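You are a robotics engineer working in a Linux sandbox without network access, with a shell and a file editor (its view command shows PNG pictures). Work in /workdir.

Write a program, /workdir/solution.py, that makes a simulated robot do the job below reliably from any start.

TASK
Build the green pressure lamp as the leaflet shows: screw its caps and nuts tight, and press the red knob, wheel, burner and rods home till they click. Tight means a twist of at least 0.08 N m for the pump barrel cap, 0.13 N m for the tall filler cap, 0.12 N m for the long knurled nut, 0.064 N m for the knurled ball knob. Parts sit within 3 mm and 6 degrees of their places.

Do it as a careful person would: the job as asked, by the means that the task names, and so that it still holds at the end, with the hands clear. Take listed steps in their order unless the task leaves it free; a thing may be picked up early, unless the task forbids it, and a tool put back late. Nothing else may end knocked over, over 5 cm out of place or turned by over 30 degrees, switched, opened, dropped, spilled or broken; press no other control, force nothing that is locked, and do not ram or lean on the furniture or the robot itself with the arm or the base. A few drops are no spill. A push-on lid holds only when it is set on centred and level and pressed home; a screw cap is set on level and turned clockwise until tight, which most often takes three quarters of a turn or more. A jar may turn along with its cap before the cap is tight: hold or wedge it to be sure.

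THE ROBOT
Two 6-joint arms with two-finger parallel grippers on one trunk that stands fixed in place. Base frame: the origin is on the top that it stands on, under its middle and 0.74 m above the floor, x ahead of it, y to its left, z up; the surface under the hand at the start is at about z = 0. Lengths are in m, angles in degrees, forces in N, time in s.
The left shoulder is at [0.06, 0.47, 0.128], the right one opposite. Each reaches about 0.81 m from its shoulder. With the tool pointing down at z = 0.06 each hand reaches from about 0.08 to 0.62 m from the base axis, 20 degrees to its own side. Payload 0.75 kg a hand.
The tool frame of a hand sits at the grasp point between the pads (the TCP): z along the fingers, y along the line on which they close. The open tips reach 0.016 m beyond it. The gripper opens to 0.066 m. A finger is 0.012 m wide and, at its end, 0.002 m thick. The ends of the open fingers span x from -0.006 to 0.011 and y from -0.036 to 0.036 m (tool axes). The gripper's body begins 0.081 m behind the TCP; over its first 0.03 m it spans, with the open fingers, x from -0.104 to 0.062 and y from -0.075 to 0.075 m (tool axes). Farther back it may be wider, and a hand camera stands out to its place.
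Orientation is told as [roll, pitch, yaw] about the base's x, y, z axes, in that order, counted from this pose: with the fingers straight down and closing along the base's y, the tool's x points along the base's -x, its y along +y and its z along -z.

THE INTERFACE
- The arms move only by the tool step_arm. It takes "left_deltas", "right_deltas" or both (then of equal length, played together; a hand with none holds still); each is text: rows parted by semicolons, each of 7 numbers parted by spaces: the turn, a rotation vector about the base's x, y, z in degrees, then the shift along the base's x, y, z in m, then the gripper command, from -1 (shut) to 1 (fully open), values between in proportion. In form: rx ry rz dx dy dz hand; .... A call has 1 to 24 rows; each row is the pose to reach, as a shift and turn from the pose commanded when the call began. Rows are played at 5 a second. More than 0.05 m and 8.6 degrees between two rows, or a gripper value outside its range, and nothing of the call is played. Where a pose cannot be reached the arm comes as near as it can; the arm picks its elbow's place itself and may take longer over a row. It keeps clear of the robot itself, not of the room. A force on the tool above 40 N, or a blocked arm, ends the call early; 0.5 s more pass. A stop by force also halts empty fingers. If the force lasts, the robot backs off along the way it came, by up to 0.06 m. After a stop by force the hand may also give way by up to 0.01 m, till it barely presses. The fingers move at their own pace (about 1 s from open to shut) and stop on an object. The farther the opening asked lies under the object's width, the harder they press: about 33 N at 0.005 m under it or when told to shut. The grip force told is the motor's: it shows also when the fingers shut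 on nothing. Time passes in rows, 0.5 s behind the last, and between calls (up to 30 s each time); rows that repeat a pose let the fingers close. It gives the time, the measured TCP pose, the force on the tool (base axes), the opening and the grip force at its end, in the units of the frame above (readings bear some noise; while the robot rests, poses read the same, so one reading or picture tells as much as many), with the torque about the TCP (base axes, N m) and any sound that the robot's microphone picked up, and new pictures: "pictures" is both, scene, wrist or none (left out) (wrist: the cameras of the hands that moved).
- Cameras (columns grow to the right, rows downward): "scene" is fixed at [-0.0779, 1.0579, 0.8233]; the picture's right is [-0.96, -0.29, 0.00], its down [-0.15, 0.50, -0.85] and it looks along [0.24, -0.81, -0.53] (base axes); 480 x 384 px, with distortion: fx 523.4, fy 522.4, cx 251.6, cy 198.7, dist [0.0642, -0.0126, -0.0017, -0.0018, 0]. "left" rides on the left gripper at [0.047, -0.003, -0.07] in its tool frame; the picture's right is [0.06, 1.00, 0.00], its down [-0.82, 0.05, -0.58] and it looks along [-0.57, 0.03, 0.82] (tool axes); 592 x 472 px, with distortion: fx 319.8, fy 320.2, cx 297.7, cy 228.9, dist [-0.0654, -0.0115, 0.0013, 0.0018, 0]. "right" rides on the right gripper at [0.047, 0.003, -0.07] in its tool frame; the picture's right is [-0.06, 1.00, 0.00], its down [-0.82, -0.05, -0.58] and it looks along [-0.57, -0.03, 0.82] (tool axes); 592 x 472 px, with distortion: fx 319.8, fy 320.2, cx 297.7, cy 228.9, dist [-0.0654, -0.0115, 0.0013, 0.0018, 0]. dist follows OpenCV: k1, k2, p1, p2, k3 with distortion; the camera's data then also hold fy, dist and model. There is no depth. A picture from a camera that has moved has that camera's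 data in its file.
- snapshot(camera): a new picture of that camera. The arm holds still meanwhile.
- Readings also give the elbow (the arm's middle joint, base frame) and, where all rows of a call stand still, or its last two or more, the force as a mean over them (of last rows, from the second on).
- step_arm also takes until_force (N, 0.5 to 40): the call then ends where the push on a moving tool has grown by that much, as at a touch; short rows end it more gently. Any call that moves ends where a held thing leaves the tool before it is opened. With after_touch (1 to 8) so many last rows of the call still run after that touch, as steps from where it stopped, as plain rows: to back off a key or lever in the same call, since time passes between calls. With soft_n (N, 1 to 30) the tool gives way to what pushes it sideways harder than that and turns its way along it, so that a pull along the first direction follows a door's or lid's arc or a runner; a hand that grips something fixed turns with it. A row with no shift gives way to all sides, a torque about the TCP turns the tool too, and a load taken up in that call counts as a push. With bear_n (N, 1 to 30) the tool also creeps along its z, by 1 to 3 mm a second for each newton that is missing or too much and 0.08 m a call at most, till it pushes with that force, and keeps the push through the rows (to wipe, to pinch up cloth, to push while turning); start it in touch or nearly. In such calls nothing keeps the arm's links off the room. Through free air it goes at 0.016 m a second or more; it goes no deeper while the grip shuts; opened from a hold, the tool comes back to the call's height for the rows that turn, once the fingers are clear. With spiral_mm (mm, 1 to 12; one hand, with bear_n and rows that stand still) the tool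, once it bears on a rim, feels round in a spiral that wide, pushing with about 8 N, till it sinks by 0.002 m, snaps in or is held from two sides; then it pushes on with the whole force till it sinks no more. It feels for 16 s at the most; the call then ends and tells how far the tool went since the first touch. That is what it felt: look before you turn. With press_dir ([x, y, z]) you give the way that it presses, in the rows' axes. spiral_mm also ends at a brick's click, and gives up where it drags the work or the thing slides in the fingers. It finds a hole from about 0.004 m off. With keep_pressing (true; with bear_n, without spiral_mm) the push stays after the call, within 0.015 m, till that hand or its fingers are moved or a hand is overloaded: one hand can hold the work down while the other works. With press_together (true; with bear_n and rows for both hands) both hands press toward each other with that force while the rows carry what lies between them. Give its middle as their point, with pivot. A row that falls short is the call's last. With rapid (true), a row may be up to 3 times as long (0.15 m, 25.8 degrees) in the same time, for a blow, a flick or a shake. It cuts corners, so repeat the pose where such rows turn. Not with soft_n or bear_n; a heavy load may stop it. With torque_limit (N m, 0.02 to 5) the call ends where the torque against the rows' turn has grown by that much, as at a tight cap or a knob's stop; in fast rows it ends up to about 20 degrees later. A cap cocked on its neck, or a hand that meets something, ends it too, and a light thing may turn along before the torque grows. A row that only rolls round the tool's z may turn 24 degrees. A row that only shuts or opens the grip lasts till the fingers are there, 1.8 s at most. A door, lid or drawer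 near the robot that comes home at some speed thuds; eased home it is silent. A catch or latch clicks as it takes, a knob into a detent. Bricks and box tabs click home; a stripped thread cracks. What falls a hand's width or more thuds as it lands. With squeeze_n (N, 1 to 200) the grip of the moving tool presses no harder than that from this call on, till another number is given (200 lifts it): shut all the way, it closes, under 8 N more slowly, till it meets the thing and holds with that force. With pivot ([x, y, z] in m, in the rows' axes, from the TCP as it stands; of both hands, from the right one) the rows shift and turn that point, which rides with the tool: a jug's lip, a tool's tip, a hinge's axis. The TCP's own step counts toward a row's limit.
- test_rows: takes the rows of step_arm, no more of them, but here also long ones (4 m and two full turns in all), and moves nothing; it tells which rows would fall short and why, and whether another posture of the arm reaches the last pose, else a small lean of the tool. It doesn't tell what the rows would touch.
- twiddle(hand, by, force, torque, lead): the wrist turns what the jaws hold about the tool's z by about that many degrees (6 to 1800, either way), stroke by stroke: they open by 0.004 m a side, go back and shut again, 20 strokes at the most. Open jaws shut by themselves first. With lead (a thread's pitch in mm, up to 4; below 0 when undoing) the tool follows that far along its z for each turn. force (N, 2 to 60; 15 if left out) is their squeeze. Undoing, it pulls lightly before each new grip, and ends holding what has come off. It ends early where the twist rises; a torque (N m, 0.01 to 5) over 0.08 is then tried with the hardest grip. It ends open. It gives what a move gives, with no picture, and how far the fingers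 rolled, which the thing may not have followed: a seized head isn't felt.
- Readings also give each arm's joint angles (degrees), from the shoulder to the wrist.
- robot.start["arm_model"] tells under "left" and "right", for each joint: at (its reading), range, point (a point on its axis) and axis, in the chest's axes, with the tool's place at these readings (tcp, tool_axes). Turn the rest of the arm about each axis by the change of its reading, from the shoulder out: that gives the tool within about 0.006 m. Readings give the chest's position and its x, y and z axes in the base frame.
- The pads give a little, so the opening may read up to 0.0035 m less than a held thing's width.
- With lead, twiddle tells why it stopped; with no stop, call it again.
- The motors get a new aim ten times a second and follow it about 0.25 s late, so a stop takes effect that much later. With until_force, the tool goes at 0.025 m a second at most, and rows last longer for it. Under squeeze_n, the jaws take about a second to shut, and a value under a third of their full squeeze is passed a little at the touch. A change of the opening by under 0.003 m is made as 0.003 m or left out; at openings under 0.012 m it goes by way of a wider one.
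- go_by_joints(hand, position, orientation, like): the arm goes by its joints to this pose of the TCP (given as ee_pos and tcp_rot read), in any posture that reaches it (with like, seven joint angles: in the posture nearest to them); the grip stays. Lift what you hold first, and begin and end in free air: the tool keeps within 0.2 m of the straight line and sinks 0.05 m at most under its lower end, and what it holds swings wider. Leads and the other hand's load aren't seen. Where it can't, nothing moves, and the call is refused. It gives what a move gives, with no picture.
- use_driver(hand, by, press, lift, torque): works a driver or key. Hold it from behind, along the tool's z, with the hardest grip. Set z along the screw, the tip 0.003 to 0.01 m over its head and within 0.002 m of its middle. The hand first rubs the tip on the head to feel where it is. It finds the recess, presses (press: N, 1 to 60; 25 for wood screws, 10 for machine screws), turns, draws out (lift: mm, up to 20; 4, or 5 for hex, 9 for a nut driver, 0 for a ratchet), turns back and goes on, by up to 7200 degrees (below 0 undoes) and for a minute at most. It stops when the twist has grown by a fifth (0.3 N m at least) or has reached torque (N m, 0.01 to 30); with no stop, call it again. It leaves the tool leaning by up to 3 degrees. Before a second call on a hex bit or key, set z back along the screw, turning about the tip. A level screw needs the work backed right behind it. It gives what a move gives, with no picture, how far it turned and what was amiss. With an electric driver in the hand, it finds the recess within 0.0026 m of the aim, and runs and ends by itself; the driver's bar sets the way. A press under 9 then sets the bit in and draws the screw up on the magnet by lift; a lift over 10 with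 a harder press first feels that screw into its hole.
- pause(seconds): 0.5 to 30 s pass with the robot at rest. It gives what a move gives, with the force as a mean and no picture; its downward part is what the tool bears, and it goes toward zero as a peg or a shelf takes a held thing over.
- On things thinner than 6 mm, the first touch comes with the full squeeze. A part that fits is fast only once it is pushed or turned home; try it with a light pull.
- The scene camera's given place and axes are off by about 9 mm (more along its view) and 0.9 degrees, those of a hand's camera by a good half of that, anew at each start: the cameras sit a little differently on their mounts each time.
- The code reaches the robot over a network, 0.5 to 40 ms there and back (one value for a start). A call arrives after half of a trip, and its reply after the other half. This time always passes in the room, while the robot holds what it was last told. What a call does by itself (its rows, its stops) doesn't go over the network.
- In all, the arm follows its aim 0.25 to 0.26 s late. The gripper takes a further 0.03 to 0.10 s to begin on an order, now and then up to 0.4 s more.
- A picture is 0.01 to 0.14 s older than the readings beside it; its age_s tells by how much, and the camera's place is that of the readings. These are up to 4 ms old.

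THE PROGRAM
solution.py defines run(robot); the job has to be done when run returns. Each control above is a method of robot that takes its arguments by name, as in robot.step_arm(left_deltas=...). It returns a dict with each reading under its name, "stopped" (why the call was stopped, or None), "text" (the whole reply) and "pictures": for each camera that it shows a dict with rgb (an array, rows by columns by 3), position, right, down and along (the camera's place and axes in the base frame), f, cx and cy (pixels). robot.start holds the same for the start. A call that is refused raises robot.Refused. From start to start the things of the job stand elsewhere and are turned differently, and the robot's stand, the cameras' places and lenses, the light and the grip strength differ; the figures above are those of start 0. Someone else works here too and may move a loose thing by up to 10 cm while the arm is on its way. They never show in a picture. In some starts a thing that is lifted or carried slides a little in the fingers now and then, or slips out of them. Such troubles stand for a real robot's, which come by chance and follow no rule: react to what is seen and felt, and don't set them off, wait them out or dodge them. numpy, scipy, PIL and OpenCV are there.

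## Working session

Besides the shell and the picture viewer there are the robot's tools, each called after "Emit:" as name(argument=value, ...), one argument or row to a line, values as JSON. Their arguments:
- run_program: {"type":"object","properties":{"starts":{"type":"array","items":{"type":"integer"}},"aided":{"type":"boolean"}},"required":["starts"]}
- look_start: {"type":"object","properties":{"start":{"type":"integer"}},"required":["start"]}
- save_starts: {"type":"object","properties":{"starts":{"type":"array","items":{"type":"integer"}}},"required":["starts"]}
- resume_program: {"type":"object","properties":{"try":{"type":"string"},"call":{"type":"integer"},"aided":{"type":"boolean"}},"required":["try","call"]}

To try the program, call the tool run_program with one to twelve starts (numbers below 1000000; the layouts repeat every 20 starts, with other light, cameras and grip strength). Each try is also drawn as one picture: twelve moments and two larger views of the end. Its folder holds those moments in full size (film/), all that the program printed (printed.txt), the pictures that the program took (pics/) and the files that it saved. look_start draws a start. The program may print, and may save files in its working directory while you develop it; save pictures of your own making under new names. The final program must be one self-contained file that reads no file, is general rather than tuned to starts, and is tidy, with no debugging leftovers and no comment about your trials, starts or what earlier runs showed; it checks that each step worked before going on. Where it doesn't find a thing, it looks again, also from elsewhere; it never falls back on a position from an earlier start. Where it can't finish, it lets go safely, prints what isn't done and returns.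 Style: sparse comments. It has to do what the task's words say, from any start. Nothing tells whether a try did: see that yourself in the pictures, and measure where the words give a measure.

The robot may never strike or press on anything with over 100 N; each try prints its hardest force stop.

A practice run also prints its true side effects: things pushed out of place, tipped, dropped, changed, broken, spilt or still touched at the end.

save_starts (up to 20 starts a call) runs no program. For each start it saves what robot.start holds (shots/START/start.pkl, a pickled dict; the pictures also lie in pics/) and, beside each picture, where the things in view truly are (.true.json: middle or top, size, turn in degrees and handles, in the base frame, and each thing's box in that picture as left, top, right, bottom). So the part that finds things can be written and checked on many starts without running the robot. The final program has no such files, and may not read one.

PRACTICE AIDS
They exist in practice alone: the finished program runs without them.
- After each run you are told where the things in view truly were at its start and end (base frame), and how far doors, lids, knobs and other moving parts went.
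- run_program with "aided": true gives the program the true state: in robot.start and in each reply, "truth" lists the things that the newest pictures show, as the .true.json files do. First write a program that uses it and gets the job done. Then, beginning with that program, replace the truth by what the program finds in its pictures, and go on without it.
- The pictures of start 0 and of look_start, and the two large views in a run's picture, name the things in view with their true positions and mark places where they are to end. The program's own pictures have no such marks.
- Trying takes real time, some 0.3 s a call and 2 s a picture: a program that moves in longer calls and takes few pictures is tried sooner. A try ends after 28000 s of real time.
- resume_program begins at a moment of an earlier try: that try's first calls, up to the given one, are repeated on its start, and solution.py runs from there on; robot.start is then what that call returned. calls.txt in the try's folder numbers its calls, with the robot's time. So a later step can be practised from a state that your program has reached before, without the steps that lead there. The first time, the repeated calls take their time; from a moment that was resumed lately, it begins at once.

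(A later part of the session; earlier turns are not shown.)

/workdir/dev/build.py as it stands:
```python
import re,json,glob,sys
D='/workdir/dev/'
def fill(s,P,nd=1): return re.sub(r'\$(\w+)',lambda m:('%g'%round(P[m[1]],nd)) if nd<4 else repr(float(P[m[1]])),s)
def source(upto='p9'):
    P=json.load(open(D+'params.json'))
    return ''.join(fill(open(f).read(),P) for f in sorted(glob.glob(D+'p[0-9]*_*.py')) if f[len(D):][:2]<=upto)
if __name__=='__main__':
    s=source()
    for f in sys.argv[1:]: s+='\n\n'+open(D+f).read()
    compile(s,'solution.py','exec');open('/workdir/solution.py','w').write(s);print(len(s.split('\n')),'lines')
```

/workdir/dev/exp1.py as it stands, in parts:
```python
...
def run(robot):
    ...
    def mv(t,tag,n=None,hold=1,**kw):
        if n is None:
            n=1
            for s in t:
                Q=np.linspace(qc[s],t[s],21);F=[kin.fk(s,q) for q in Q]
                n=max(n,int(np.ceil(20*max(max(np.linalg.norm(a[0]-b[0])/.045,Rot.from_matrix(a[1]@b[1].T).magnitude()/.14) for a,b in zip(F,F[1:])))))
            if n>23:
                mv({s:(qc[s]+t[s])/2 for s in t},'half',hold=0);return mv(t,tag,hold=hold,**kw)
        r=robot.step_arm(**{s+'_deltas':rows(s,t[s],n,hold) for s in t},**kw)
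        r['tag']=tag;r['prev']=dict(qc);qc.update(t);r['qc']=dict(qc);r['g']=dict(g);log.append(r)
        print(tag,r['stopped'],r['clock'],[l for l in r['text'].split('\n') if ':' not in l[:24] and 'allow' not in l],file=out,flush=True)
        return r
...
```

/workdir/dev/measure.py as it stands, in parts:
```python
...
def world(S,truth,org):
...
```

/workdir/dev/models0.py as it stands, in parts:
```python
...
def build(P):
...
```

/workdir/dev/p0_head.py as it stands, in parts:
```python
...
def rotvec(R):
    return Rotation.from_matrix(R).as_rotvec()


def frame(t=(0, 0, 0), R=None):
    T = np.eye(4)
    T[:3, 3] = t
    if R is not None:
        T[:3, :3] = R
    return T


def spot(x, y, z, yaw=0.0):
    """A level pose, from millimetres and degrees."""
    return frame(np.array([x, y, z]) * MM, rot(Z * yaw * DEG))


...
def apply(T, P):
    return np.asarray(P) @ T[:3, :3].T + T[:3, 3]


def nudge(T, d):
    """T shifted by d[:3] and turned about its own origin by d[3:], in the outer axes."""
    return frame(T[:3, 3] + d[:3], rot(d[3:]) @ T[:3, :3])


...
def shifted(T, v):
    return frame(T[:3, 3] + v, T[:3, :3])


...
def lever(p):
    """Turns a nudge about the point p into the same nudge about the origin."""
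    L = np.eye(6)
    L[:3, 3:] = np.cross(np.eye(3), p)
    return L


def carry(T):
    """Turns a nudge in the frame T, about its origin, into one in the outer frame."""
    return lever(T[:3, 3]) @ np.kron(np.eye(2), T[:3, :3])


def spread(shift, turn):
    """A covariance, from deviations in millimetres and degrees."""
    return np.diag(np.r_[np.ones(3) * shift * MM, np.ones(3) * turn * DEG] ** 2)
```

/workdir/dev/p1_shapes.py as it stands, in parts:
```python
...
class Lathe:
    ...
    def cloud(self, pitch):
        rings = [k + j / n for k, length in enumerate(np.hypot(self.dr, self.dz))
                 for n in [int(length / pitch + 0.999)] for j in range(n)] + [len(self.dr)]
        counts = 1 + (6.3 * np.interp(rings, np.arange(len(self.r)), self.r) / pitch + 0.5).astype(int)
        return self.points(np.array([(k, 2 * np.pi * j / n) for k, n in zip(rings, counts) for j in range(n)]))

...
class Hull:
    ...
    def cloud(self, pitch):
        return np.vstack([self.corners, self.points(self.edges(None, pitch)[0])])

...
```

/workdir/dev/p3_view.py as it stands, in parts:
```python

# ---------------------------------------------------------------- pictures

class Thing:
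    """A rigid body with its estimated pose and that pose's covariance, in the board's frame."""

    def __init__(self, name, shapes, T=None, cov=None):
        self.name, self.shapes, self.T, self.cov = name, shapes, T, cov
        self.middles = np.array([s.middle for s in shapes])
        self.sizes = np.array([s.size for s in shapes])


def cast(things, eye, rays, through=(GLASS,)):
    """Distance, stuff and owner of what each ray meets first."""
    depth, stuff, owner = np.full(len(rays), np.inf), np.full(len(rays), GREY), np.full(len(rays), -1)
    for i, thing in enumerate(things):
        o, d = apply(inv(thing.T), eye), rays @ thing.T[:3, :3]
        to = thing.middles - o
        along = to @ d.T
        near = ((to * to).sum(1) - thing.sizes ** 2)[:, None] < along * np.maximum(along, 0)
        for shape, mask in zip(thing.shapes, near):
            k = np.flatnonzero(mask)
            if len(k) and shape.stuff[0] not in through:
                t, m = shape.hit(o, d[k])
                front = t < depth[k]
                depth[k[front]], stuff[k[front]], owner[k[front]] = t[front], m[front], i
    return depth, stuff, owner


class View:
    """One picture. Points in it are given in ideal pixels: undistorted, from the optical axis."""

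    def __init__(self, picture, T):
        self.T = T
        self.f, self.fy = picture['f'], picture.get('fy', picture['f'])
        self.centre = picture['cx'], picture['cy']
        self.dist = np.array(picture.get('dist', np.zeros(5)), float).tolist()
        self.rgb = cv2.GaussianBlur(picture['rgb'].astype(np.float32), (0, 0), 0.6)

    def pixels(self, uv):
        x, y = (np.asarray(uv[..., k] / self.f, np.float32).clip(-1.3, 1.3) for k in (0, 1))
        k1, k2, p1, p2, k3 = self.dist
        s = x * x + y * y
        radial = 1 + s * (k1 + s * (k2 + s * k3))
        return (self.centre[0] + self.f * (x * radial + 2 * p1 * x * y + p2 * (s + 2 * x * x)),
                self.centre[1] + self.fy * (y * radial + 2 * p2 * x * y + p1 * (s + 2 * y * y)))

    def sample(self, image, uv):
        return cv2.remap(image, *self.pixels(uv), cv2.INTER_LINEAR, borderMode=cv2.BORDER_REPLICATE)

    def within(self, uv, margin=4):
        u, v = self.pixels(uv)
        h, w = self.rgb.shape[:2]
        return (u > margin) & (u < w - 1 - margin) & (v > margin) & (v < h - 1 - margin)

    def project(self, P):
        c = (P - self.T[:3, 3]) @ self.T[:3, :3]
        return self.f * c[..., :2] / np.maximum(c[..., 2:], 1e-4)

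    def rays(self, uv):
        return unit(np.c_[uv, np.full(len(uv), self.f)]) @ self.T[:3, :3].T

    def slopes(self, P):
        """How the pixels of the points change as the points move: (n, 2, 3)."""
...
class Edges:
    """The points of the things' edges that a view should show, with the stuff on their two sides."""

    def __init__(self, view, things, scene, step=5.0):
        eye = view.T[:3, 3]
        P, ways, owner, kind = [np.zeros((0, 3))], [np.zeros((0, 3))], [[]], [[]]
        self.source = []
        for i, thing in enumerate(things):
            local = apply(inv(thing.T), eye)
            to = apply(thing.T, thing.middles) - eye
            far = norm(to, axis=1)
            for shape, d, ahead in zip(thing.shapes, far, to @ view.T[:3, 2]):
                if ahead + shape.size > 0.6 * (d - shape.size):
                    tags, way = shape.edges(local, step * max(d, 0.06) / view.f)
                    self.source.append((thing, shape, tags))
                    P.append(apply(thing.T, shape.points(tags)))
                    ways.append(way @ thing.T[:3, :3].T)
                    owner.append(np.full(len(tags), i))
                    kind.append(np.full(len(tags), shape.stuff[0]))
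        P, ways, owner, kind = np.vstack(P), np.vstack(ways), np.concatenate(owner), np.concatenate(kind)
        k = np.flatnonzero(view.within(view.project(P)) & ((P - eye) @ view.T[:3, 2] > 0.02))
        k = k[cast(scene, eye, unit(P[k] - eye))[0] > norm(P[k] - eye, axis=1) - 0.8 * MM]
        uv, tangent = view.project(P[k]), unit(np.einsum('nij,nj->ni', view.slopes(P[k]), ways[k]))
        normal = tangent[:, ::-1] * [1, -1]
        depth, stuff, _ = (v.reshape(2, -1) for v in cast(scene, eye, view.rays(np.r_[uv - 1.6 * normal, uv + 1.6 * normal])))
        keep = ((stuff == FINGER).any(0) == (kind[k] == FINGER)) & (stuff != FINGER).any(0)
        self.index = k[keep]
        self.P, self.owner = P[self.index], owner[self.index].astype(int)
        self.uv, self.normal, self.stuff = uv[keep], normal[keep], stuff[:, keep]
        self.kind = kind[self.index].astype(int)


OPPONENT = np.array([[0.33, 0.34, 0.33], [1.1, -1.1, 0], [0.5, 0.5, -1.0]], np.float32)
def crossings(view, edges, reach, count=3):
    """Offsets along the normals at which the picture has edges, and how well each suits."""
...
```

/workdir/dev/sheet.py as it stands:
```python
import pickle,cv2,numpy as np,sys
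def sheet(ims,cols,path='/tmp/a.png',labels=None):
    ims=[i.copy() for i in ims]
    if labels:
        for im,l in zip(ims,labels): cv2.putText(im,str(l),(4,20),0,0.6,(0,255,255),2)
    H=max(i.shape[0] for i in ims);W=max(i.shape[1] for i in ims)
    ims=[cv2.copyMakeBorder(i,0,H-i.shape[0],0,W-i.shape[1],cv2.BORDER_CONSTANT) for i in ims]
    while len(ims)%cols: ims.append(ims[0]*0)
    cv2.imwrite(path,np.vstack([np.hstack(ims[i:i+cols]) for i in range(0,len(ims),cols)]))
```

```bash
cd /workdir/dev; python - <<'E'
s=open('p3_view.py').read()
a=s.index('class Thing:');b=s.index('def cast(')
s=s[:a]+'''class Thing:
    """A rigid body. Its pose is kept in the frame of what carries it: the board, a part or a hand."""

    def __init__(self, name, shapes, local=None, parent=None):
        self.name, self.shapes, self.parent, self.slot = name, shapes, parent, None
        self.local = np.eye(4) if local is None else local
        self.middles = np.array([s.middle for s in shapes])
        self.sizes = np.array([s.size for s in shapes])
        self.cloud = np.vstack([s.cloud(5 * MM) for s in shapes])

    @property
    def T(self):
        return self.local if self.parent is None else self.parent.T @ self.local

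    def state(self):
        return self.local

    def correct(self, state, d):
        self.local = nudge(state, d)

    def sway(self, n):
        """How the thing moves in the board's frame as the filter's n numbers change."""
        A = np.zeros((6, n)) if self.parent is None else self.parent.sway(n)
        if self.slot is not None:
            A[:, self.slot] = carry(np.eye(4) if self.parent is None else self.parent.T) @ lever(self.local[:3, 3])
        return A


'''+s[b:]
s=s.replace('''        o, d = apply(inv(thing.T), eye), rays @ thing.T[:3, :3]
''','''        T = thing.T
        o, d = apply(inv(T), eye), rays @ T[:3, :3]
''')
s=s.replace('''            local = apply(inv(thing.T), eye)
            to = apply(thing.T, thing.middles) - eye
''','''            T = thing.T
            local, to = apply(inv(T), eye), apply(T, thing.middles) - eye
''').replace("P.append(apply(thing.T, shape.points(tags)))","P.append(apply(T, shape.points(tags)))").replace("ways.append(way @ thing.T[:3, :3].T)","ways.append(way @ T[:3, :3].T)")
s=s.replace('''        self.rgb = cv2.GaussianBlur(picture['rgb'].astype(np.float32), (0, 0), 0.6)
''','''        self.rgb = cv2.GaussianBlur(np.asarray(picture['rgb'], np.float32), (0, 0), 0.6)
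''')
open('p3_view.py','w').write(s)
E
cat > p4_arm.py <<'E'


# ---------------------------------------------------------------- arms (in axes at the shoulder)

UPPER, KINK, FORE, TOOL = np.hypot(0.0595, 0.3), np.arctan2(0.0595, 0.3), 0.3, 0.1998
LIMITS = np.array([(-150, -45, 30, -140, 18, -168), (150, 66, 168, 140, 121, 168)]) * DEG
OPEN = 0.066


def spins(axis, a):
    K = np.cross(np.eye(3), axis)
    return np.eye(3) + np.sin(a)[..., None, None] * K + (1 - np.cos(a))[..., None, None] * (K @ K)


def frames(t, R):
    T = np.zeros(np.broadcast_shapes(t.shape[:-1], R.shape[:-2]) + (4, 4))
    T[..., :3, :3], T[..., :3, 3], T[..., 3, 3] = R, t, 1
    return T


def chain(Q):
    """The tool's poses at the joint angles Q, with the joints' points and axes."""
    R, p, points, axes = np.eye(3), np.zeros(Q.shape[:-1] + (3,)), [], []
    links = [(0, 0, 0), (0.0595, 0, 0.3), (0, 0, FORE), (0, 0, 0), (0, 0, 0), (0, 0, TOOL)]
    for j, (axis, link) in enumerate(zip((Z, Y, Y, Z, Y, Z), links)):
        R = R @ spins(axis, Q[..., j])
        points.append(p)
        axes.append(R @ axis)
        p = p + R @ link
    return frames(p, R), np.stack(points, -2), np.stack(axes, -2)


def jacobian(q):
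    T, points, axes = chain(q)
    return T, np.c_[np.cross(axes, T[:3, 3] - points), axes].T


def angles(T):
    """The joint angles for tool poses, elbow up and wrist bent down; NaN out of reach."""
    w = T[..., :3, 3] - TOOL * T[..., :3, 2]
    far, slope = norm(w, axis=-1), np.arctan2(np.hypot(w[..., 0], w[..., 1]), w[..., 2])
    with np.errstate(invalid='ignore'):
        upper = slope - np.arccos((UPPER ** 2 + far ** 2 - FORE ** 2) / (2 * UPPER * far)) - KINK
        fore = slope + np.arccos((FORE ** 2 + far ** 2 - UPPER ** 2) / (2 * FORE * far))
    waist = np.arctan2(w[..., 1], w[..., 0])
    M = spins(Y, -fore) @ spins(Z, -waist) @ T[..., :3, :3]
    return np.stack([waist, upper, fore - upper, np.arctan2(M[..., 1, 2], M[..., 0, 2]),
                     np.arccos(M[..., 2, 2].clip(-1, 1)), np.arctan2(M[..., 2, 1], -M[..., 2, 0])], -1)


def loads(Q):
    """The lever of the hand's weight about each joint."""
    T, points, axes = chain(Q)
    return -np.cross(axes, (T[..., :3, 3] - 0.11 * T[..., :3, 2])[..., None, :] - points)[..., 2]


def read_pose(position, rpy):
    return frame(position, Rotation.from_euler('xyz', rpy, degrees=True).as_matrix() @ np.diag([-1.0, 1, -1]))


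class Arm:
    """One arm: its readings, what has been learnt of their errors, and its commands."""

    BASE, ZERO, SAG, MOUNT, DRIFT = (slice(k, k + 6) for k in range(0, 30, 6))
    WANDER = spread(0.35, 0.1)

    def __init__(self, world, side, start):
        self.world, self.side, self.slot = world, side, None
        self.shoulder = np.array(start['arm_model'][side]['point'][1]) + np.round(start['chest position'], 3)
        self.signs = np.array([-1, 1, 1, -1, 1, -1]) if side == 'left' else np.ones(6)
        self.errors = np.zeros(30)
        self.q = self.command = None
        self.hand, self.held, self.squeeze = 1.0, None, 200
        self.slack, self.bias = np.zeros(6), np.zeros(6)
        self.friction = np.array([(0, 0, 0.14, 0), (0, -2.7, 0.3, 1.8), (-0.35, 0, 0.5, 0),
                                  (0, -3, 0.13, 0), (-0.1, 0, 0.22, 0), (0, 0, 0.2, 0)]) * DEG
        self.doubt = np.array([np.diag([0.1, 0.3, 0.08, 0.3]), np.diag([0.3, 1, 0.3, 0.7]), np.diag([0.4, 0.5, 0.2, 0.3]),
                               *[np.diag([0.1, 1, 0.08, 0.3])] * 3]) ** 2 * DEG ** 2
        self.fingers = [Thing('finger', FINGERS[k], parent=self) for k in (-1, 1)]
        self.read(start)
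        camera = start['pictures'][side]
        self.mount = inv(read_pose(start[side + '_ee_pos'], start[side + '_tcp_rot'])) @ frame(
            camera['position'], np.array([camera['right'], camera['down'], camera['along']]).T)
        self.mount[:3, :3] = rot(rotvec(self.mount[:3, :3]))

    def read(self, reply):
        q = np.array(reply[self.side + '_joint angles'])[[0, 1, 3, 4, 5, 6]] * self.signs * DEG
        self.reading = shifted(read_pose(reply[self.side + '_ee_pos'], reply[self.side + '_tcp_rot']), -self.shoulder)
        T, J = jacobian(q)
        weight = np.r_[np.full(3, 1 / (0.07 * MM)), np.full(3, 1 / (0.04 * DEG))]
        J, e = J * weight[:, None], gap(self.reading, T) * weight
        q = q + np.linalg.solve(J.T @ J + np.eye(6) / (0.04 * DEG) ** 2, J.T @ e)
        self.travel = 0 if self.q is None else norm(q - self.q)
        self.q, self.opening = q, reply[self.side + '_opening']
        self.force, self.moment = (np.array(reply[self.side + key]) for key in ('_force', '_moment'))
        for thing, k in zip(self.fingers, (-1, 1)):
            thing.local = frame(k * Y * self.opening / 2)
        self.correct(self.errors, 0)

    def state(self):
        return self.errors

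    def correct(self, state, d):
        self.errors = e = state + d
        self.base = nudge(frame(self.shoulder), e[self.BASE])
        self.load = loads(self.q)
        T, self.J = jacobian(self.q + e[self.ZERO] + e[self.SAG] * self.load)
        self.T = nudge(self.base @ T, e[self.DRIFT])

    def sway(self, n):
        A, L = np.zeros((6, n)), lever(self.T[:3, 3])
        J = L @ np.kron(np.eye(2), self.base[:3, :3]) @ self.J
        A[:, self.slot] = np.c_[lever(self.base[:3, 3]), J, J * self.load, np.zeros((6, 6)), L]
        return A

    def camera(self):
        return self.T @ nudge(self.mount, self.errors[self.MOUNT])

    def camera_sway(self, n):
        A = self.sway(n)
        A[:, self.slot][:, self.MOUNT] = carry(self.T) @ lever(self.mount[:3, 3])
        return A

    def solve(self, T):
        """The readings at which the tool truly has the poses T."""
        drift = self.errors[self.DRIFT]
        Q = angles(inv(self.base) @ frames(T[..., :3, 3] - drift[:3], rot(-drift[3:]) @ T[..., :3, :3]))
        Q = Q - self.errors[self.ZERO]
        return Q - self.errors[self.SAG] * loads(Q - self.errors[self.SAG] * loads(Q))

    def lag(self, Q):
        """How far the joints hang behind their command, and how far friction holds them either way."""
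        g = loads(Q)
        a, b, c, d = self.friction.T
        return a + b * g, np.maximum(c + d * np.abs(g), 0.05 * DEG)

    def learn(self, ways):
        lead = angles(self.command) - self.q
        for j in np.flatnonzero(ways):
            h = np.array([1, self.load[j], ways[j], ways[j] * abs(self.load[j])])
            gain = self.doubt[j] @ h / (h @ self.doubt[j] @ h + (0.25 * DEG) ** 2)
            self.friction[j] += gain * np.clip(lead[j] - h @ self.friction[j], -0.7 * DEG, 0.7 * DEG)
            self.doubt[j] -= np.outer(gain, h @ self.doubt[j])

    def send(self, poses, hands=None, **options):
        """Commands the poses, one a row."""
        hands = [self.hand] * len(poses) if hands is None else hands
        steps = [gap(T, self.command) for T in poses]
        rows = ['%.3f %.3f %.3f %.5f %.5f %.5f %.4f' % (*d[3:] / DEG, *d[:3], hand) for d, hand in zip(steps, hands)]
        reply = self.world.call('step_arm', **{self.side + '_deltas': '; '.join(rows)}, **options)
        self.command = self.reading if 'measured one' in reply['text'] else poses[-1]
        self.hand = hands[-1]
        return reply

    def follow(self, Q, stride=30 * MM, hand=None, **options):
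        """Follows a joint path that begins where the arm is, leading each joint by its lag."""
        T = chain(Q)[0]
        turn = np.arccos(np.clip((np.einsum('nij,nij->n', T[1:, :3, :3], T[:-1, :3, :3]) - 1) / 2, -1, 1))
        cost = np.maximum(norm(np.diff(T[:, :3, 3], axis=0), axis=1) / stride, turn / (6.5 * DEG))
        cost = np.r_[0, np.cumsum(np.maximum(cost, np.abs(np.diff(Q, axis=0)).max(1) / (9 * DEG)))]
        n = max(1, int(np.ceil(cost[-1])))
        marks = np.linspace(0, cost[-1], n + 1)
        if n > 2:
            marks = np.r_[0, marks[1] / 3, marks[1:-1], marks[-1] - marks[1] / 3, marks[-1]]
        Q = np.array([np.interp(marks, cost, column) for column in Q.T]).T
        middle, play = self.lag(Q)
        slack, stuck, run, aims = self.slack.copy(), Q[0].copy(), np.zeros(6), []
        bias = angles(self.command) - self.q - middle[0] - slack * play[0]
        for k in range(1, len(Q)):
            moved = np.abs(Q[k] - stuck) > 0.04 * DEG
            way = np.where(moved, np.sign(Q[k] - stuck), slack)
            run = np.where(way == slack, run, 0) + (Q[k] - stuck) * moved
            slack, stuck = way, np.where(moved, Q[k], stuck)
            aims.append(Q[k] + middle[k] + slack * play[k] + bias * np.exp(-(norm(Q[k] - Q[0]) / 0.25) ** 2))
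        poses = list(chain(np.array(aims))[0])
        self.hand = self.hand if hand is None else hand
        reply = None
        for k in range(0, len(poses), 20):
            reply = self.send(self.split(poses[k:k + 20]), **options)
            if reply['stopped']:
                self.slack = np.zeros(6)
                return reply
        self.slack = slack
        if norm(Q[-1] - Q[0]) > 0.25:
            self.learn(np.where(np.abs(run) > 1.5 * DEG, slack, 0))
        return reply

    def split(self, poses):
        """Puts in rows wherever a step would be too long."""
        out, last = [], self.command
        for T in poses:
            d = gap(T, last)
            n = int(max(norm(d[:3]) / 0.049, norm(d[3:]) / (8.5 * DEG))) + 1
            out += [nudge(last, d * (k + 1) / n) for k in range(n)]
            last = T
        return out

    def anchor(self):
        """Makes the commanded pose known, by giving one outright."""
        q = self.q + self.lag(self.q)[0]
        T = shifted(chain(q)[0], self.shoulder)
        rpy = Rotation.from_matrix(T[:3, :3] @ np.diag([-1.0, 1, -1])).as_euler('xyz', degrees=True)
        self.world.call('go_by_joints', hand=self.side, position=T[:3, 3].tolist(), orientation=rpy.tolist(),
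                        like=np.insert(q * self.signs / DEG, 2, 0).tolist())
        self.command, self.slack = chain(q)[0], np.zeros(6)
E
cat > p5_world.py <<'E'


# ---------------------------------------------------------------- the filter

RANDOM = np.random.default_rng(1)


def explore(J, offsets, merit, centre, S, reach):
    """The pose change that best matches the edges, by rounds of ever finer random trials."""
    k = RANDOM.permutation(len(J))[:260]
    J, s, inverse = J[k], np.arange(-reach - 4, reach + 5), np.linalg.inv(S)
    trials = centre + RANDOM.normal(size=(1500, len(S))) @ np.linalg.cholesky(S).T
    trials[0] = 0
    for width in np.geomspace(max(reach / 7, 1.5), 1.0, 3 if reach < 12 else 5):
        table = (merit[k, None] * np.exp(-0.5 * ((s[:, None] - offsets[k, None]) / width) ** 2)).max(2)
        table[:, [0, -1]] = 0
        at = np.clip(trials @ J.T + reach + 4.5, 0, len(s) - 1).astype(int)
        score = table[np.arange(len(k)), at].sum(1) * min(0.6, 60 / len(k))
        score -= 0.5 * (((trials - centre) @ inverse) * (trials - centre)).sum(1)
        best = trials[np.argsort(-score)[:40]]
        scatter = np.linalg.cholesky(np.linalg.inv(4 * inverse + J.T @ J / len(k) / (0.6 * width) ** 2))
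        trials = np.r_[best, np.repeat(best, 20, 0) + RANDOM.normal(size=(800, len(S))) @ scatter.T]
    return best[0]


class World:
    """Both arms' errors and all parts' poses, in one Kalman filter that is fed with edges."""

    def __init__(self, robot):
        self.robot, self.members, self.P, self.sounds = robot, [], np.zeros((0, 0)), []
        self.arms = [Arm(self, side, robot.start) for side in ('left', 'right')]
        self.left, self.right = self.arms
        for arm in self.arms:
            arm.correct(arm.errors, np.r_[-0.335, 0.055, np.zeros(28)])
            self.enrol(arm, block_diag(spread(5, 0.5), np.diag([0.2, 1, 1, 2, 2.5, 2.5]) ** 2 * DEG ** 2,
                                       np.diag([0.01, 1.2, 1.5, 2, 2, 0.01]) ** 2 * DEG ** 2,
                                       spread([6, 6, 9], 0.6), arm.WANDER))
        self.loosen(50, 1.5)
        self.board = Thing('board', SHAPES['board'])
        self.things = {'board': self.board}

    def call(self, control, **arguments):
        reply = getattr(self.robot, control)(**arguments)
        for arm in self.arms:
            arm.read(reply)
            keep, k = np.exp(-arm.travel / 0.6), np.arange(len(self.P))[arm.slot][arm.DRIFT]
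            self.P[k] *= keep
            self.P[:, k] *= keep
            self.P[np.ix_(k, k)] += (1 - keep ** 2) * arm.WANDER
            arm.correct(np.r_[arm.errors[:-6], keep * arm.errors[-6:]], 0)
        return reply

    def enrol(self, member, cov):
        member.slot = slice(len(self.P), len(self.P) + len(cov))
        self.members.append(member)
        self.P = block_diag(self.P, cov)

    def loosen(self, shift, turn):
        """Allows for the board having slid."""
        A = np.zeros((len(self.P), 6))
        for arm in self.arms:
            A[arm.slot][arm.BASE] = lever(-arm.base[:3, 3])
        self.P += A @ spread([shift, shift, 0], [0, 0, turn]) @ A.T

    def put(self, name, local, cov, parent=None):
        """Enters a part afresh."""
        if name not in self.things:
            self.things[name] = Thing(name, SHAPES[name.rstrip(' 1234')])
        thing = self.things[name]
        if thing.slot is None:
            self.enrol(thing, cov)
        thing.local, thing.parent = local, parent
        self.P[thing.slot], self.P[:, thing.slot] = 0, 0
        self.P[thing.slot, thing.slot] = cov
        return thing

    def blur(self, thing, cov):
        self.P[thing.slot, thing.slot] += cov

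    def scene(self):
        return [*self.things.values(), *self.left.fingers, *self.right.fingers]

    def snap(self, arm):
        view = View(self.robot.snapshot(camera=arm.side)['pictures'][arm.side], arm.camera())
        view.arm = arm
        return view

    def fit(self, view, things, need=0.3, floor=spread(0.1, 0.1)):
        """Fits the things' edges to the picture. Returns the share that matched; under need, nothing changes."""
        n, states = len(self.P), [member.state() for member in self.members]
        dx, share, settled = np.zeros(n), 0.0, False
        for turn in range(4):
            view.T = view.arm.camera()
            edges = Edges(view, things, self.scene(), 6.0 if len(things) > 2 else 4.0)
            seen = np.unique(edges.owner)
            if len(edges.P) < 12:
                share = 0.0
                break
            g = np.einsum('ni,nij->nj', edges.normal, view.slopes(edges.P))
            J, A, eye = np.zeros((len(g), 6 * len(seen))), [], view.arm.camera_sway(n)
            for k, i in enumerate(seen):
                mine = edges.owner == i
                centre = edges.P[mine].mean(0)
                J[mine, 6 * k:6 * k + 6] = np.c_[g[mine], np.cross(edges.P[mine] - centre, g[mine])]
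                A.append(lever(-centre) @ (things[i].sway(n) - eye))
            A = np.vstack(A)
            S, z0 = A @ self.P @ A.T + np.kron(np.eye(len(seen)), floor), A @ dx
            if turn == 0:
                doubt = np.percentile(np.sqrt(((J @ S) * J).sum(1)), 90)
            reach = int(np.clip(2.5 * doubt + 2.5, 3, 45))
            offsets, merit = crossings(view, edges, reach, 3 if reach < 10 else 6)
            d = np.zeros(len(S))
            if doubt > 1.3:
                near = np.linalg.inv(np.linalg.inv(S) + (turn > 0) * J.T @ J / len(J) / (0.5 * doubt) ** 2)
                d = explore(J, offsets, merit, 0 * z0, near, reach)
            for sigma in np.geomspace(1.4, 0.6, 7):
                w = merit * np.exp(-0.5 * ((offsets - (J @ d)[:, None]) / sigma) ** 2)
                w = w / (w.sum(1, keepdims=True) + 0.15)
                H = (J.T * w.sum(1)) @ J / (2 * sigma) ** 2
                pull = np.linalg.solve(np.eye(len(S)) + H @ S, J.T @ (w * offsets).sum(1) / (2 * sigma) ** 2 + H @ z0)
                d = S @ pull - z0
            dx, share = self.P @ A.T @ pull, w.sum() / len(w)
            for member, state in zip(self.members, states):
                member.correct(state, dx[member.slot])
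            doubt = min(doubt, np.percentile(np.abs(J @ d), 90)) / 4
            if doubt < 0.5:
                break
        if share < need or share == 0:
            for member, state in zip(self.members, states):
                member.correct(state, np.zeros(n)[member.slot])
        else:
            K = self.P @ A.T
            self.P = self.P - K @ np.linalg.solve(np.eye(len(S)) + H @ S, H @ K.T)
            self.P = (self.P + self.P.T) / 2
        view.T, view.count = view.arm.camera(), len(edges.P)
        return share
E
sed -i 's/dx, share, settled = np.zeros(n), 0.0, False/dx, share = np.zeros(n), 0.0/' p5_world.py
cat > p6_find.py <<'E'


# ---------------------------------------------------------------- finding things

class Chart:
    """A picture made ready for searching: undistorted maps of edges by direction, of colours and of what is hidden."""

    HALF = np.array([330, 264])
    COARSE = 4

    def __init__(self, view, known):
        self.view = view
        grid = np.stack(np.meshgrid(*[np.arange(-h, h, dtype=np.float32) for h in self.HALF]), -1)
        rgb = view.sample(view.rgb, grid)
        coarse = grid[2::self.COARSE, 2::self.COARSE]
        depth, stuff, _ = (v.reshape(coarse.shape[:2]) for v in cast(known, view.T[:3, 3], view.rays(coarse.reshape(-1, 2))))
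        blind = cv2.dilate(((stuff == FINGER) | ~view.within(coarse)).astype(np.uint8), np.ones((3, 3)))
        self.depth = np.where(blind, 0, depth)
        tones = rgb @ OPPONENT.T
        gx, gy = (cv2.Sobel(tones, -1, *d) / 4 for d in ((1, 0), (0, 1)))
        xx, xy, yy = (gx * gx).sum(2), (gx * gy).sum(2), (gy * gy).sum(2)
        power = (xx + yy) / (2 * cv2.blur(tones[..., 0], (5, 5)) + 80) ** 2
        strength, angle = power / (power + 0.06 ** 2), np.arctan2(2 * xy, xx - yy)
        self.edges = []
        for a in np.arange(8) * np.pi / 4:
            edge = cv2.dilate(strength * np.maximum(np.cos(angle - np.float32(a)), 0) ** 2, np.ones((3, 3)))
            self.edges.append((100 * (cv2.blur(edge, (3, 3)) - 0.5 * cv2.blur(edge, (21, 21)))).astype(np.int8))
        self.edges = np.array(self.edges)
        r, g, b = np.log(cv2.blur(rgb, (3, 3)) + 6).transpose(2, 0, 1)
        self.colours = np.zeros((ANY + 1, *r.shape), np.int8)
        self.colours[GREEN] = np.clip((g - r - 0.12) * 800, -100, 100)

    def at(self, uv):
        u, v = (np.clip(uv[..., k] + self.HALF[k] + 0.5, 0, 2 * self.HALF[k] - 1).astype(np.int32) for k in (0, 1))
        return v, u

    def scores(self, thing, shifts, step=6.0, inset=2.5):
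        """For each shift of the thing: the sums of edge and of colour evidence, and the number of points seen."""
        view = self.view
        edges = Edges(view, [thing], [thing], step, whole=True)
        P = edges.P.astype(np.float32) + shifts[:, None].astype(np.float32)
        uv = view.project(P)
        v, u = self.at(uv)
        seen = self.depth[v // self.COARSE, u // self.COARSE] > norm(P - view.T[:3, 3], axis=2) - 12 * MM
        way = np.round(np.arctan2(*edges.normal.T[::-1]) / (np.pi / 8)).astype(int) % 8
        colour = 0
        for side, stuff, other in zip((-inset, inset), edges.stuff, edges.stuff[::-1]):
            there = self.at(uv + side * edges.normal)
            colour = colour + np.where(stuff == GREY, -0.5 * np.maximum(self.colours[(other, *there)], 0),
                                       self.colours[(stuff, *there)])
        return np.array([(self.edges[way, v, u] * seen).sum(1) / 100, (colour * seen).sum(1) / 100, seen.sum(1)])


def square(half, pitch):
    s = np.arange(-half, half + pitch / 2, pitch) * MM
    return np.array([(x, y, 0) for x in s for y in s])


def lock(world, view, half):
    """Finds the tank within half millimetres of where it is thought to be, and the board from there."""
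    tank, arm = world.things['tank'], view.arm
    chart, shifts = Chart(view, arm.fingers), square(half, 4)
    _, colour, seen = chart.scores(tank, shifts, 14.0, 7.0)
    shift = shifts[np.argmax(colour / (seen + 60))]
    middle = tank.T[:3, 3] + 0.06 * Z
    g = view.slopes((middle + shift)[None])[0]
    H = np.c_[g, np.cross(middle + shift, g)] @ -arm.camera_sway(len(world.P))
    gain = world.P @ H.T @ np.linalg.inv(H @ world.P @ H.T + 7 ** 2 * np.eye(2))
    dx = gain @ g @ shift
    for member in world.members:
        member.correct(member.state(), dx[member.slot])
    world.P = world.P - gain @ H @ world.P
E
python - <<'E'
s=open('/workdir/dev/p3_view.py').read()
s=s.replace("def __init__(self, view, things, scene, step=5.0):","def __init__(self, view, things, scene, step=5.0, whole=False):")
s=s.replace("if ahead + shape.size > 0.6 * (d - shape.size):","if whole or ahead + shape.size > 0.6 * (d - shape.size):")
s=s.replace("k = np.flatnonzero(view.within(view.project(P)) & ","k = np.flatnonzero((whole | view.within(view.project(P))) & ")
open('/workdir/dev/p3_view.py','w').write(s)
E
cat > off.py <<'E'
import pickle,json,sys,os,time,glob
sys.path.insert(0,'/workdir/dev')
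import build
exec(build.source())
from sheet import sheet
np.set_printoptions(precision=2,suppress=True,linewidth=200)
class Fake:
    def __init__(s,start): s.start=start;s.now=start
    def step_arm(s,**k): return s.now
    def snapshot(s,camera): return s.now
def draw(view,E,k=1,crop=None,col=(255,0,255),gam=.8):
    im=(255*(view.rgb[:,:,::-1].clip(0,255)/255)**gam).astype(np.uint8)
    im=cv2.resize(im,None,fx=k,fy=k,interpolation=cv2.INTER_CUBIC)
    if E is not None:
        u,v=view.pixels(E.uv)
        for a,b in zip((u+.5)*k-.5,(v+.5)*k-.5): cv2.circle(im,(int(a*16),int(b*16)),int(11 if k<3 else 18),col,-1,cv2.LINE_AA,4)
    if crop is not None:
        c=np.array(view.pixels(view.project(np.array([crop[0]]))))[:,0]*k; h=crop[1]
        im=cv2.getRectSubPix(im,(2*h,2*h),(float(c[0]),float(c[1])))
    return im[::-1,::-1]
E
cat > t_lock.py <<'E'
from off import *
st=int(sys.argv[1])
log=pickle.load(open(f'../runs/005_start{st}/log.pkl','rb'));start=pickle.load(open(f'../shots/{st}/start.pkl','rb'))
rb=Fake(start);w=World(rb)
w.put('tank',spot(0,0,12),spread([.7,.7,.1],[.1,.1,1]))
for n,p in(('plate',(110,175,22)),('ring',(110,330,22)),('baffle',(-55,262,22))): w.put(n,spot(*p),spread([1,1,.1],[.1,.1,1]))
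done=set();ims=[]
L=[r for r in log if r.get('pictures')]
for i in [7,3,8,9,10,11,12,35,33,36,37,38,39,42,43,14,15,16,20,21]:
    r=L[i];rb.now=r;w.call('step_arm');arm=w.left if r['side']=='left' else w.right
    t=time.time();v=w.snap(arm);qf=w.fit(v,arm.fingers,.2,spread(.3,.3));t1=time.time()
    if arm not in done: lock(w,v,90);done.add(arm)
    t2=time.time();T0=arm.camera()
    q=w.fit(v,list(w.things.values()));g=gap(v.T,T0)
    print(i,arm.side,'%.2f %.2f'%(qf,q),v.count,'t %.2f %.2f %.2f'%(t1-t,t2-t1,time.time()-t2),g[:3]*1e3,g[3:]/DEG,'mount',arm.errors[18:21]*1e3,arm.errors[21:24]/DEG)
    if i in(7,35,12,43): ims.append(draw(v,Edges(v,w.scene(),w.scene())))
for a in w.arms: print(a.errors[:3]*1e3,a.errors[3:18]/DEG)
sheet(ims,2)
E
OMP_NUM_THREADS=1 python t_lock.py 11;OMP_NUM_THREADS=1 python t_lock.py 14
```

```text
7 right 0.82 0.28 1268 t 0.05 0.15 0.07 [0. 0. 0.] [0. 0. 0.] mount [-3.35 -2.86  5.17] [-0.11 -0.27  0.15]
3 right 0.82 0.19 1262 t 0.01 0.00 0.05 [0. 0. 0.] [0. 0. 0.] mount [-3.32 -2.89  5.12] [-0.11 -0.29  0.13]
8 right 0.83 0.66 734 t 0.01 0.00 0.06 [ 0.23 22.71  1.11] [-1.44 -0.2  -4.18] mount [-3.32 -2.87  5.1 ] [-0.12 -0.29  0.15]
9 right 0.81 0.67 1027 t 0.01 0.00 0.05 [6.32 0.9  0.64] [-0.14 -0.29 -0.06] mount [-3.35 -2.78  4.91] [-0.07 -0.15  0.2 ]
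10 right 0.80 0.60 1262 t 0.01 0.00 0.03 [-0.47 -0.62 -0.38] [-0.11 -0.   -0.  ] mount [-3.36 -2.72  4.91] [-0.06 -0.16  0.22]
11 right 0.81 0.35 1185 t 0.01 0.00 0.03 [-0.61  0.52  0.03] [-0.16 -0.15  0.31] mount [-3.39 -2.71  4.91] [-0.04 -0.14  0.23]
12 right 0.82 0.27 816 t 0.01 0.00 0.03 [0. 0. 0.] [0. 0. 0.] mount [-3.39 -2.69  4.95] [-0.04 -0.15  0.24]
35 left 0.80 0.59 1036 t 0.04 0.11 0.06 [ 8.83 11.48  9.75] [-1.1   1.13 -2.21] mount [-6.21 -0.26  5.72] [ 0.35 -0.18 -0.34]
33 left 0.78 0.57 1412 t 0.01 0.00 0.03 [0.99 0.39 0.08] [0.03 0.03 0.02] mount [-6.24 -0.26  5.56] [ 0.38 -0.11 -0.36]
36 left 0.80 0.55 862 t 0.01 0.00 0.02 [ 1.55  0.82 -0.33] [ 0.19 -0.22 -0.02] mount [-6.36 -0.2   5.35] [ 0.44  0.06 -0.35]
37 left 0.81 0.57 922 t 0.01 0.00 0.02 [-0.77 -0.06 -0.23] [-0.11  0.11 -0.11] mount [-6.37 -0.24  5.3 ] [ 0.43  0.09 -0.38]
38 left 0.80 0.57 635 t 0.01 0.00 0.03 [ 1.04  0.05 -0.77] [ 0.17 -0.   -0.14] mount [-6.3  -0.14  5.3 ] [ 0.48  0.06 -0.35]
39 left 0.80 0.56 777 t 0.01 0.00 0.02 [-1.16 -0.27 -0.56] [-0.18  0.02 -0.12] mount [-6.3  -0.09  5.26] [ 0.51  0.08 -0.33]
42 left 0.79 0.26 774 t 0.01 0.00 0.02 [0. 0. 0.] [0. 0. 0.] mount [-6.29 -0.11  5.28] [ 0.5   0.06 -0.34]
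43 left 0.81 0.48 958 t 0.01 0.00 0.02 [ 0.16 -1.68  1.61] [ 0.03 -0.15 -0.01] mount [-6.24 -0.1   5.27] [ 0.52  0.04 -0.33]
14 right 0.82 0.32 929 t 0.01 0.00 0.03 [-2.28  1.13  0.98] [-0.27 -0.11  0.15] mount [-3.35 -2.78  5.  ] [-0.06 -0.19  0.22]
15 right 0.81 0.26 384 t 0.01 0.00 0.02 [0. 0. 0.] [0. 0. 0.] mount [-3.35 -2.76  5.01] [-0.06 -0.2   0.22]
16 right 0.79 0.35 977 t 0.01 0.00 0.02 [-0.31 -0.24 -0.97] [-0.01 -0.1   0.38] mount [-3.35 -2.74  5.  ] [-0.05 -0.2   0.24]
20 right 0.82 0.17 314 t 0.01 0.00 0.02 [0. 0. 0.] [0. 0. 0.] mount [-3.35 -2.73  5.01] [-0.05 -0.2   0.24]
21 right 0.83 0.14 327 t 0.01 0.00 0.01 [0. 0. 0.] [0. 0. 0.] mount [-3.35 -2.72  5.02] [-0.05 -0.21  0.24]
[-303.72   35.04    2.41] [ 0.    0.53 -0.12  0.08  0.32 -0.55 -0.01  2.08  1.57  0.   -1.02  1.39  4.55 -0.87 -0.  ]
[-317.49   25.05   13.05] [-0.79  0.4  -0.69 -0.02  1.22 -1.13 -1.16  1.12  3.47  0.    1.03 -1.06  1.81  1.17 -0.  ]
7 right 0.85 0.64 1253 t 0.04 0.13 0.07 [2.68 6.46 1.9 ] [-0.27  0.99 -0.06] mount [ 2.76 -0.37  4.9 ] [-0.1   0.26  0.23]
3 right 0.85 0.64 1231 t 0.01 0.00 0.04 [-0.76 -0.44  0.55] [-0.1   0.1   0.02] mount [ 2.71 -0.39  4.83] [-0.12  0.31  0.25]
8 right 0.85 0.63 789 t 0.01 0.00 0.03 [-1.18  1.78  0.28] [0.09 0.01 0.02] mount [ 2.74 -0.26  4.66] [-0.07  0.39  0.31]
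9 right 0.82 0.63 890 t 0.01 0.00 0.03 [ 2.04 -0.57  1.14] [-0.04 -0.14 -0.07] mount [ 2.8  -0.48  4.41] [-0.13  0.51  0.22]
10 right 0.85 0.62 1283 t 0.01 0.00 0.03 [ 0.36 -0.14  0.14] [-0.07  0.08  0.01] mount [ 2.75 -0.47  4.44] [-0.13  0.51  0.22]
11 right 0.81 0.60 1111 t 0.01 0.00 0.03 [ 1.79  0.79 -0.75] [0.04 0.18 0.34] mount [ 2.83 -0.56  4.46] [-0.17  0.47  0.19]
12 right 0.84 0.55 883 t 0.01 0.00 0.03 [-0.24 -0.07 -1.04] [ 0.   -0.02 -0.07] mount [ 2.85 -0.58  4.45] [-0.19  0.45  0.18]
35 left 0.75 0.59 1099 t 0.04 0.11 0.07 [1.03 9.19 8.39] [-0.39  0.87  0.18] mount [ 1.13  5.63 -4.41] [-0.08 -0.25 -0.16]
33 left 0.73 0.59 1383 t 0.01 0.00 0.03 [0.51 0.8  0.23] [-0.3   0.09 -0.05] mount [ 1.22  5.51 -4.4 ] [-0.15 -0.33 -0.2 ]
36 left 0.72 0.59 832 t 0.01 0.00 0.02 [1.42 1.23 0.  ] [ 0.13 -0.22  0.01] mount [ 1.17  5.64 -4.62] [-0.07 -0.19 -0.17]
37 left 0.75 0.59 926 t 0.01 0.00 0.02 [-0.83 -0.13 -0.24] [-0.13  0.09 -0.07] mount [ 1.18  5.56 -4.69] [-0.11 -0.17 -0.2 ]
38 left 0.71 0.54 654 t 0.01 0.00 0.03 [ 1.58  0.26 -0.46] [0.1  0.   0.05] mount [ 1.23  5.65 -4.75] [-0.07 -0.17 -0.17]
39 left 0.74 0.56 815 t 0.01 0.00 0.02 [-1.26 -0.85 -0.68] [-0.11 -0.01 -0.07] mount [ 1.25  5.66 -4.77] [-0.05 -0.16 -0.17]
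42 left 0.73 0.28 806 t 0.01 0.00 0.02 [0. 0. 0.] [0. 0. 0.] mount [ 1.24  5.66 -4.74] [-0.06 -0.17 -0.17]
43 left 0.72 0.53 979 t 0.01 0.00 0.03 [-0.02 -0.8   0.88] [-0.04 -0.02 -0.05] mount [ 1.27  5.66 -4.72] [-0.05 -0.21 -0.18]
14 right 0.84 0.63 921 t 0.01 0.00 0.02 [-0.39  0.78 -0.84] [-0.01 -0.02  0.11] mount [ 2.86 -0.54  4.45] [-0.18  0.45  0.19]
15 right 0.83 0.59 401 t 0.01 0.00 0.01 [-0.53  0.59 -0.4 ] [ 0.1  -0.01  0.1 ] mount [ 2.86 -0.57  4.42] [-0.19  0.46  0.19]
16 right 0.84 0.60 934 t 0.01 0.00 0.02 [0.76 1.13 0.11] [-0.09  0.01  0.07] mount [ 2.86 -0.57  4.42] [-0.19  0.46  0.19]
20 right 0.83 0.61 316 t 0.01 0.00 0.02 [ 0.13  1.29 -1.06] [0.14 0.04 0.05] mount [ 2.82 -0.49  4.39] [-0.17  0.5   0.22]
21 right 0.82 0.38 335 t 0.01 0.00 0.01 [-0.09  0.49  0.04] [ 0.22 -0.02 -0.01] mount [ 2.79 -0.5   4.34] [-0.18  0.54  0.22]
[-354.67   85.17    2.85] [-0.21 -0.1   0.12  0.05  0.84 -0.5  -0.52  2.12 -0.21  0.   -0.55  1.18  5.16 -1.87  0.  ]
[-359.97   78.49   -0.74] [ 0.47 -0.09 -0.36 -0.04  0.37 -0.62  0.63  0.97 -0.49  0.    0.09  1.41  4.1   0.24  0.  ]
```

View /tmp/a.png

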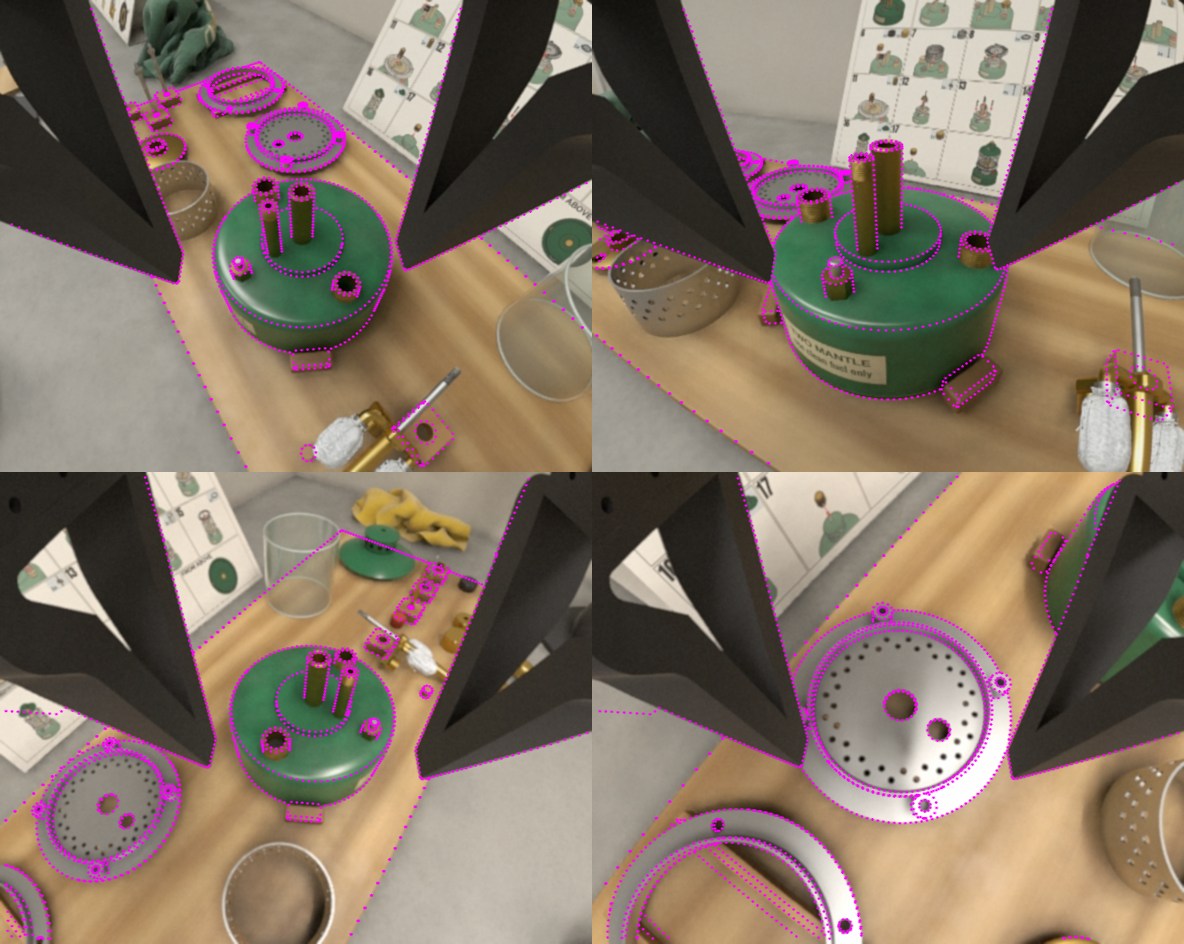

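```bash
cd /workdir/dev; cat >> off.py <<'E'
NAMES={'leather-cupped plunger':'plunger','fuel strainer':'strainer','perforated collar':'collar','burner plate':'plate','brass heat baffle':'baffle','straight generator':'generator','clean glass globe':'globe','frame top ring':'ring','green enamel hood':'hood','pump barrel cap':'pump cap','red pump knob':'knob','tall filler cap':'filler cap','black valve handwheel':'wheel','long knurled nut':'nut','twin-mantle burner':'burner','frame rod':'rod'}
def truth_of(st):
    o={}
    for f in glob.glob(f'/workdir/shots/{st%20}/pics/*.true.json'):
        j=json.load(open(f))
        for t in (j if isinstance(j,list) else j.get('things',j.get('truth'))): o[NAMES.get(t['name'],t['name'])]=t
    return o
def origin(tr): return np.array([tr['plate']['centre'][0]-.110,tr['plate']['centre'][1]-.175,0])
E
python - <<'E'
import json,glob
f=glob.glob('/workdir/shots/14/pics/*.true.json');print(f);j=json.load(open(f[0]));print(str(j)[:1500])
E
```

```text
['/workdir/shots/14/pics/000_scene.true.json', '/workdir/shots/14/pics/000_right.true.json', '/workdir/shots/14/pics/000_left.true.json']
{'time_s': 0.0, 'things': [{'name': 'leather-cupped plunger', 'centre': [0.35, -0.395, 0.045], 'size': [0.015, 0.015, 0.066], 'yaw': -90.0, 'tilt': 0, 'foot_top_z': [0.012, 0.078], 'box': [277, 152, 282, 168]}, {'name': 'fuel strainer', 'centre': [0.35, -0.455, 0.025], 'size': [0.021, 0.021, 0.021], 'yaw': -90.0, 'tilt': 0, 'foot_top_z': [0.014, 0.035], 'box': [283, 153, 290, 158]}, {'name': 'perforated collar', 'centre': [0.293, 0.068, 0.035], 'size': [0.081, 0.081, 0.046], 'yaw': -162.0, 'tilt': 0, 'foot_top_z': [0.012, 0.058], 'box': [210, 250, 223, 281]}, {'name': 'burner plate', 'centre': [0.47, 0.095, 0.029], 'size': [0.134, 0.134, 0.013], 'yaw': -90.0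, 'tilt': 0, 'foot_top_z': [0.022, 0.035], 'box': [130, 233, 186, 272]}, {'name': 'brass heat baffle', 'centre': [0.305, 0.182, 0.027], 'size': [0.074, 0.074, 0.01], 'yaw': -90.0, 'tilt': 0, 'foot_top_z': [0.022, 0.033], 'box': [183, 285, 216, 309]}, {'name': 'straight generator', 'centre': [0.35, -0.335, 0.057], 'size': [0.01, 0.01, 0.082], 'yaw': -90.0, 'tilt': 0, 'foot_top_z': [0.016, 0.098], 'box': [270, 156, 273, 177]}, {'name': 'clean glass globe', 'centre': [0.502, -0.273, 0.062], 'size': [0.098, 0.098, 0.1], 'yaw': 149.0, 'tilt': 0, 'foot_top_z': [0.012, 0.112], 'box': [199, 143, 220, 188]}, {'name': 'frame top ring', 'centre': [0.47, 0.25, 0.027], 'size': [0.134, 0.134, 0.01], 'yaw': -90.0, 'tilt': 0, 'foot_top_z': [0.022, 0.032], 'box': [89, 274, 150, 318]}, {'name': 'green enamel hood', 'centre': [0.451, -0.436,
```

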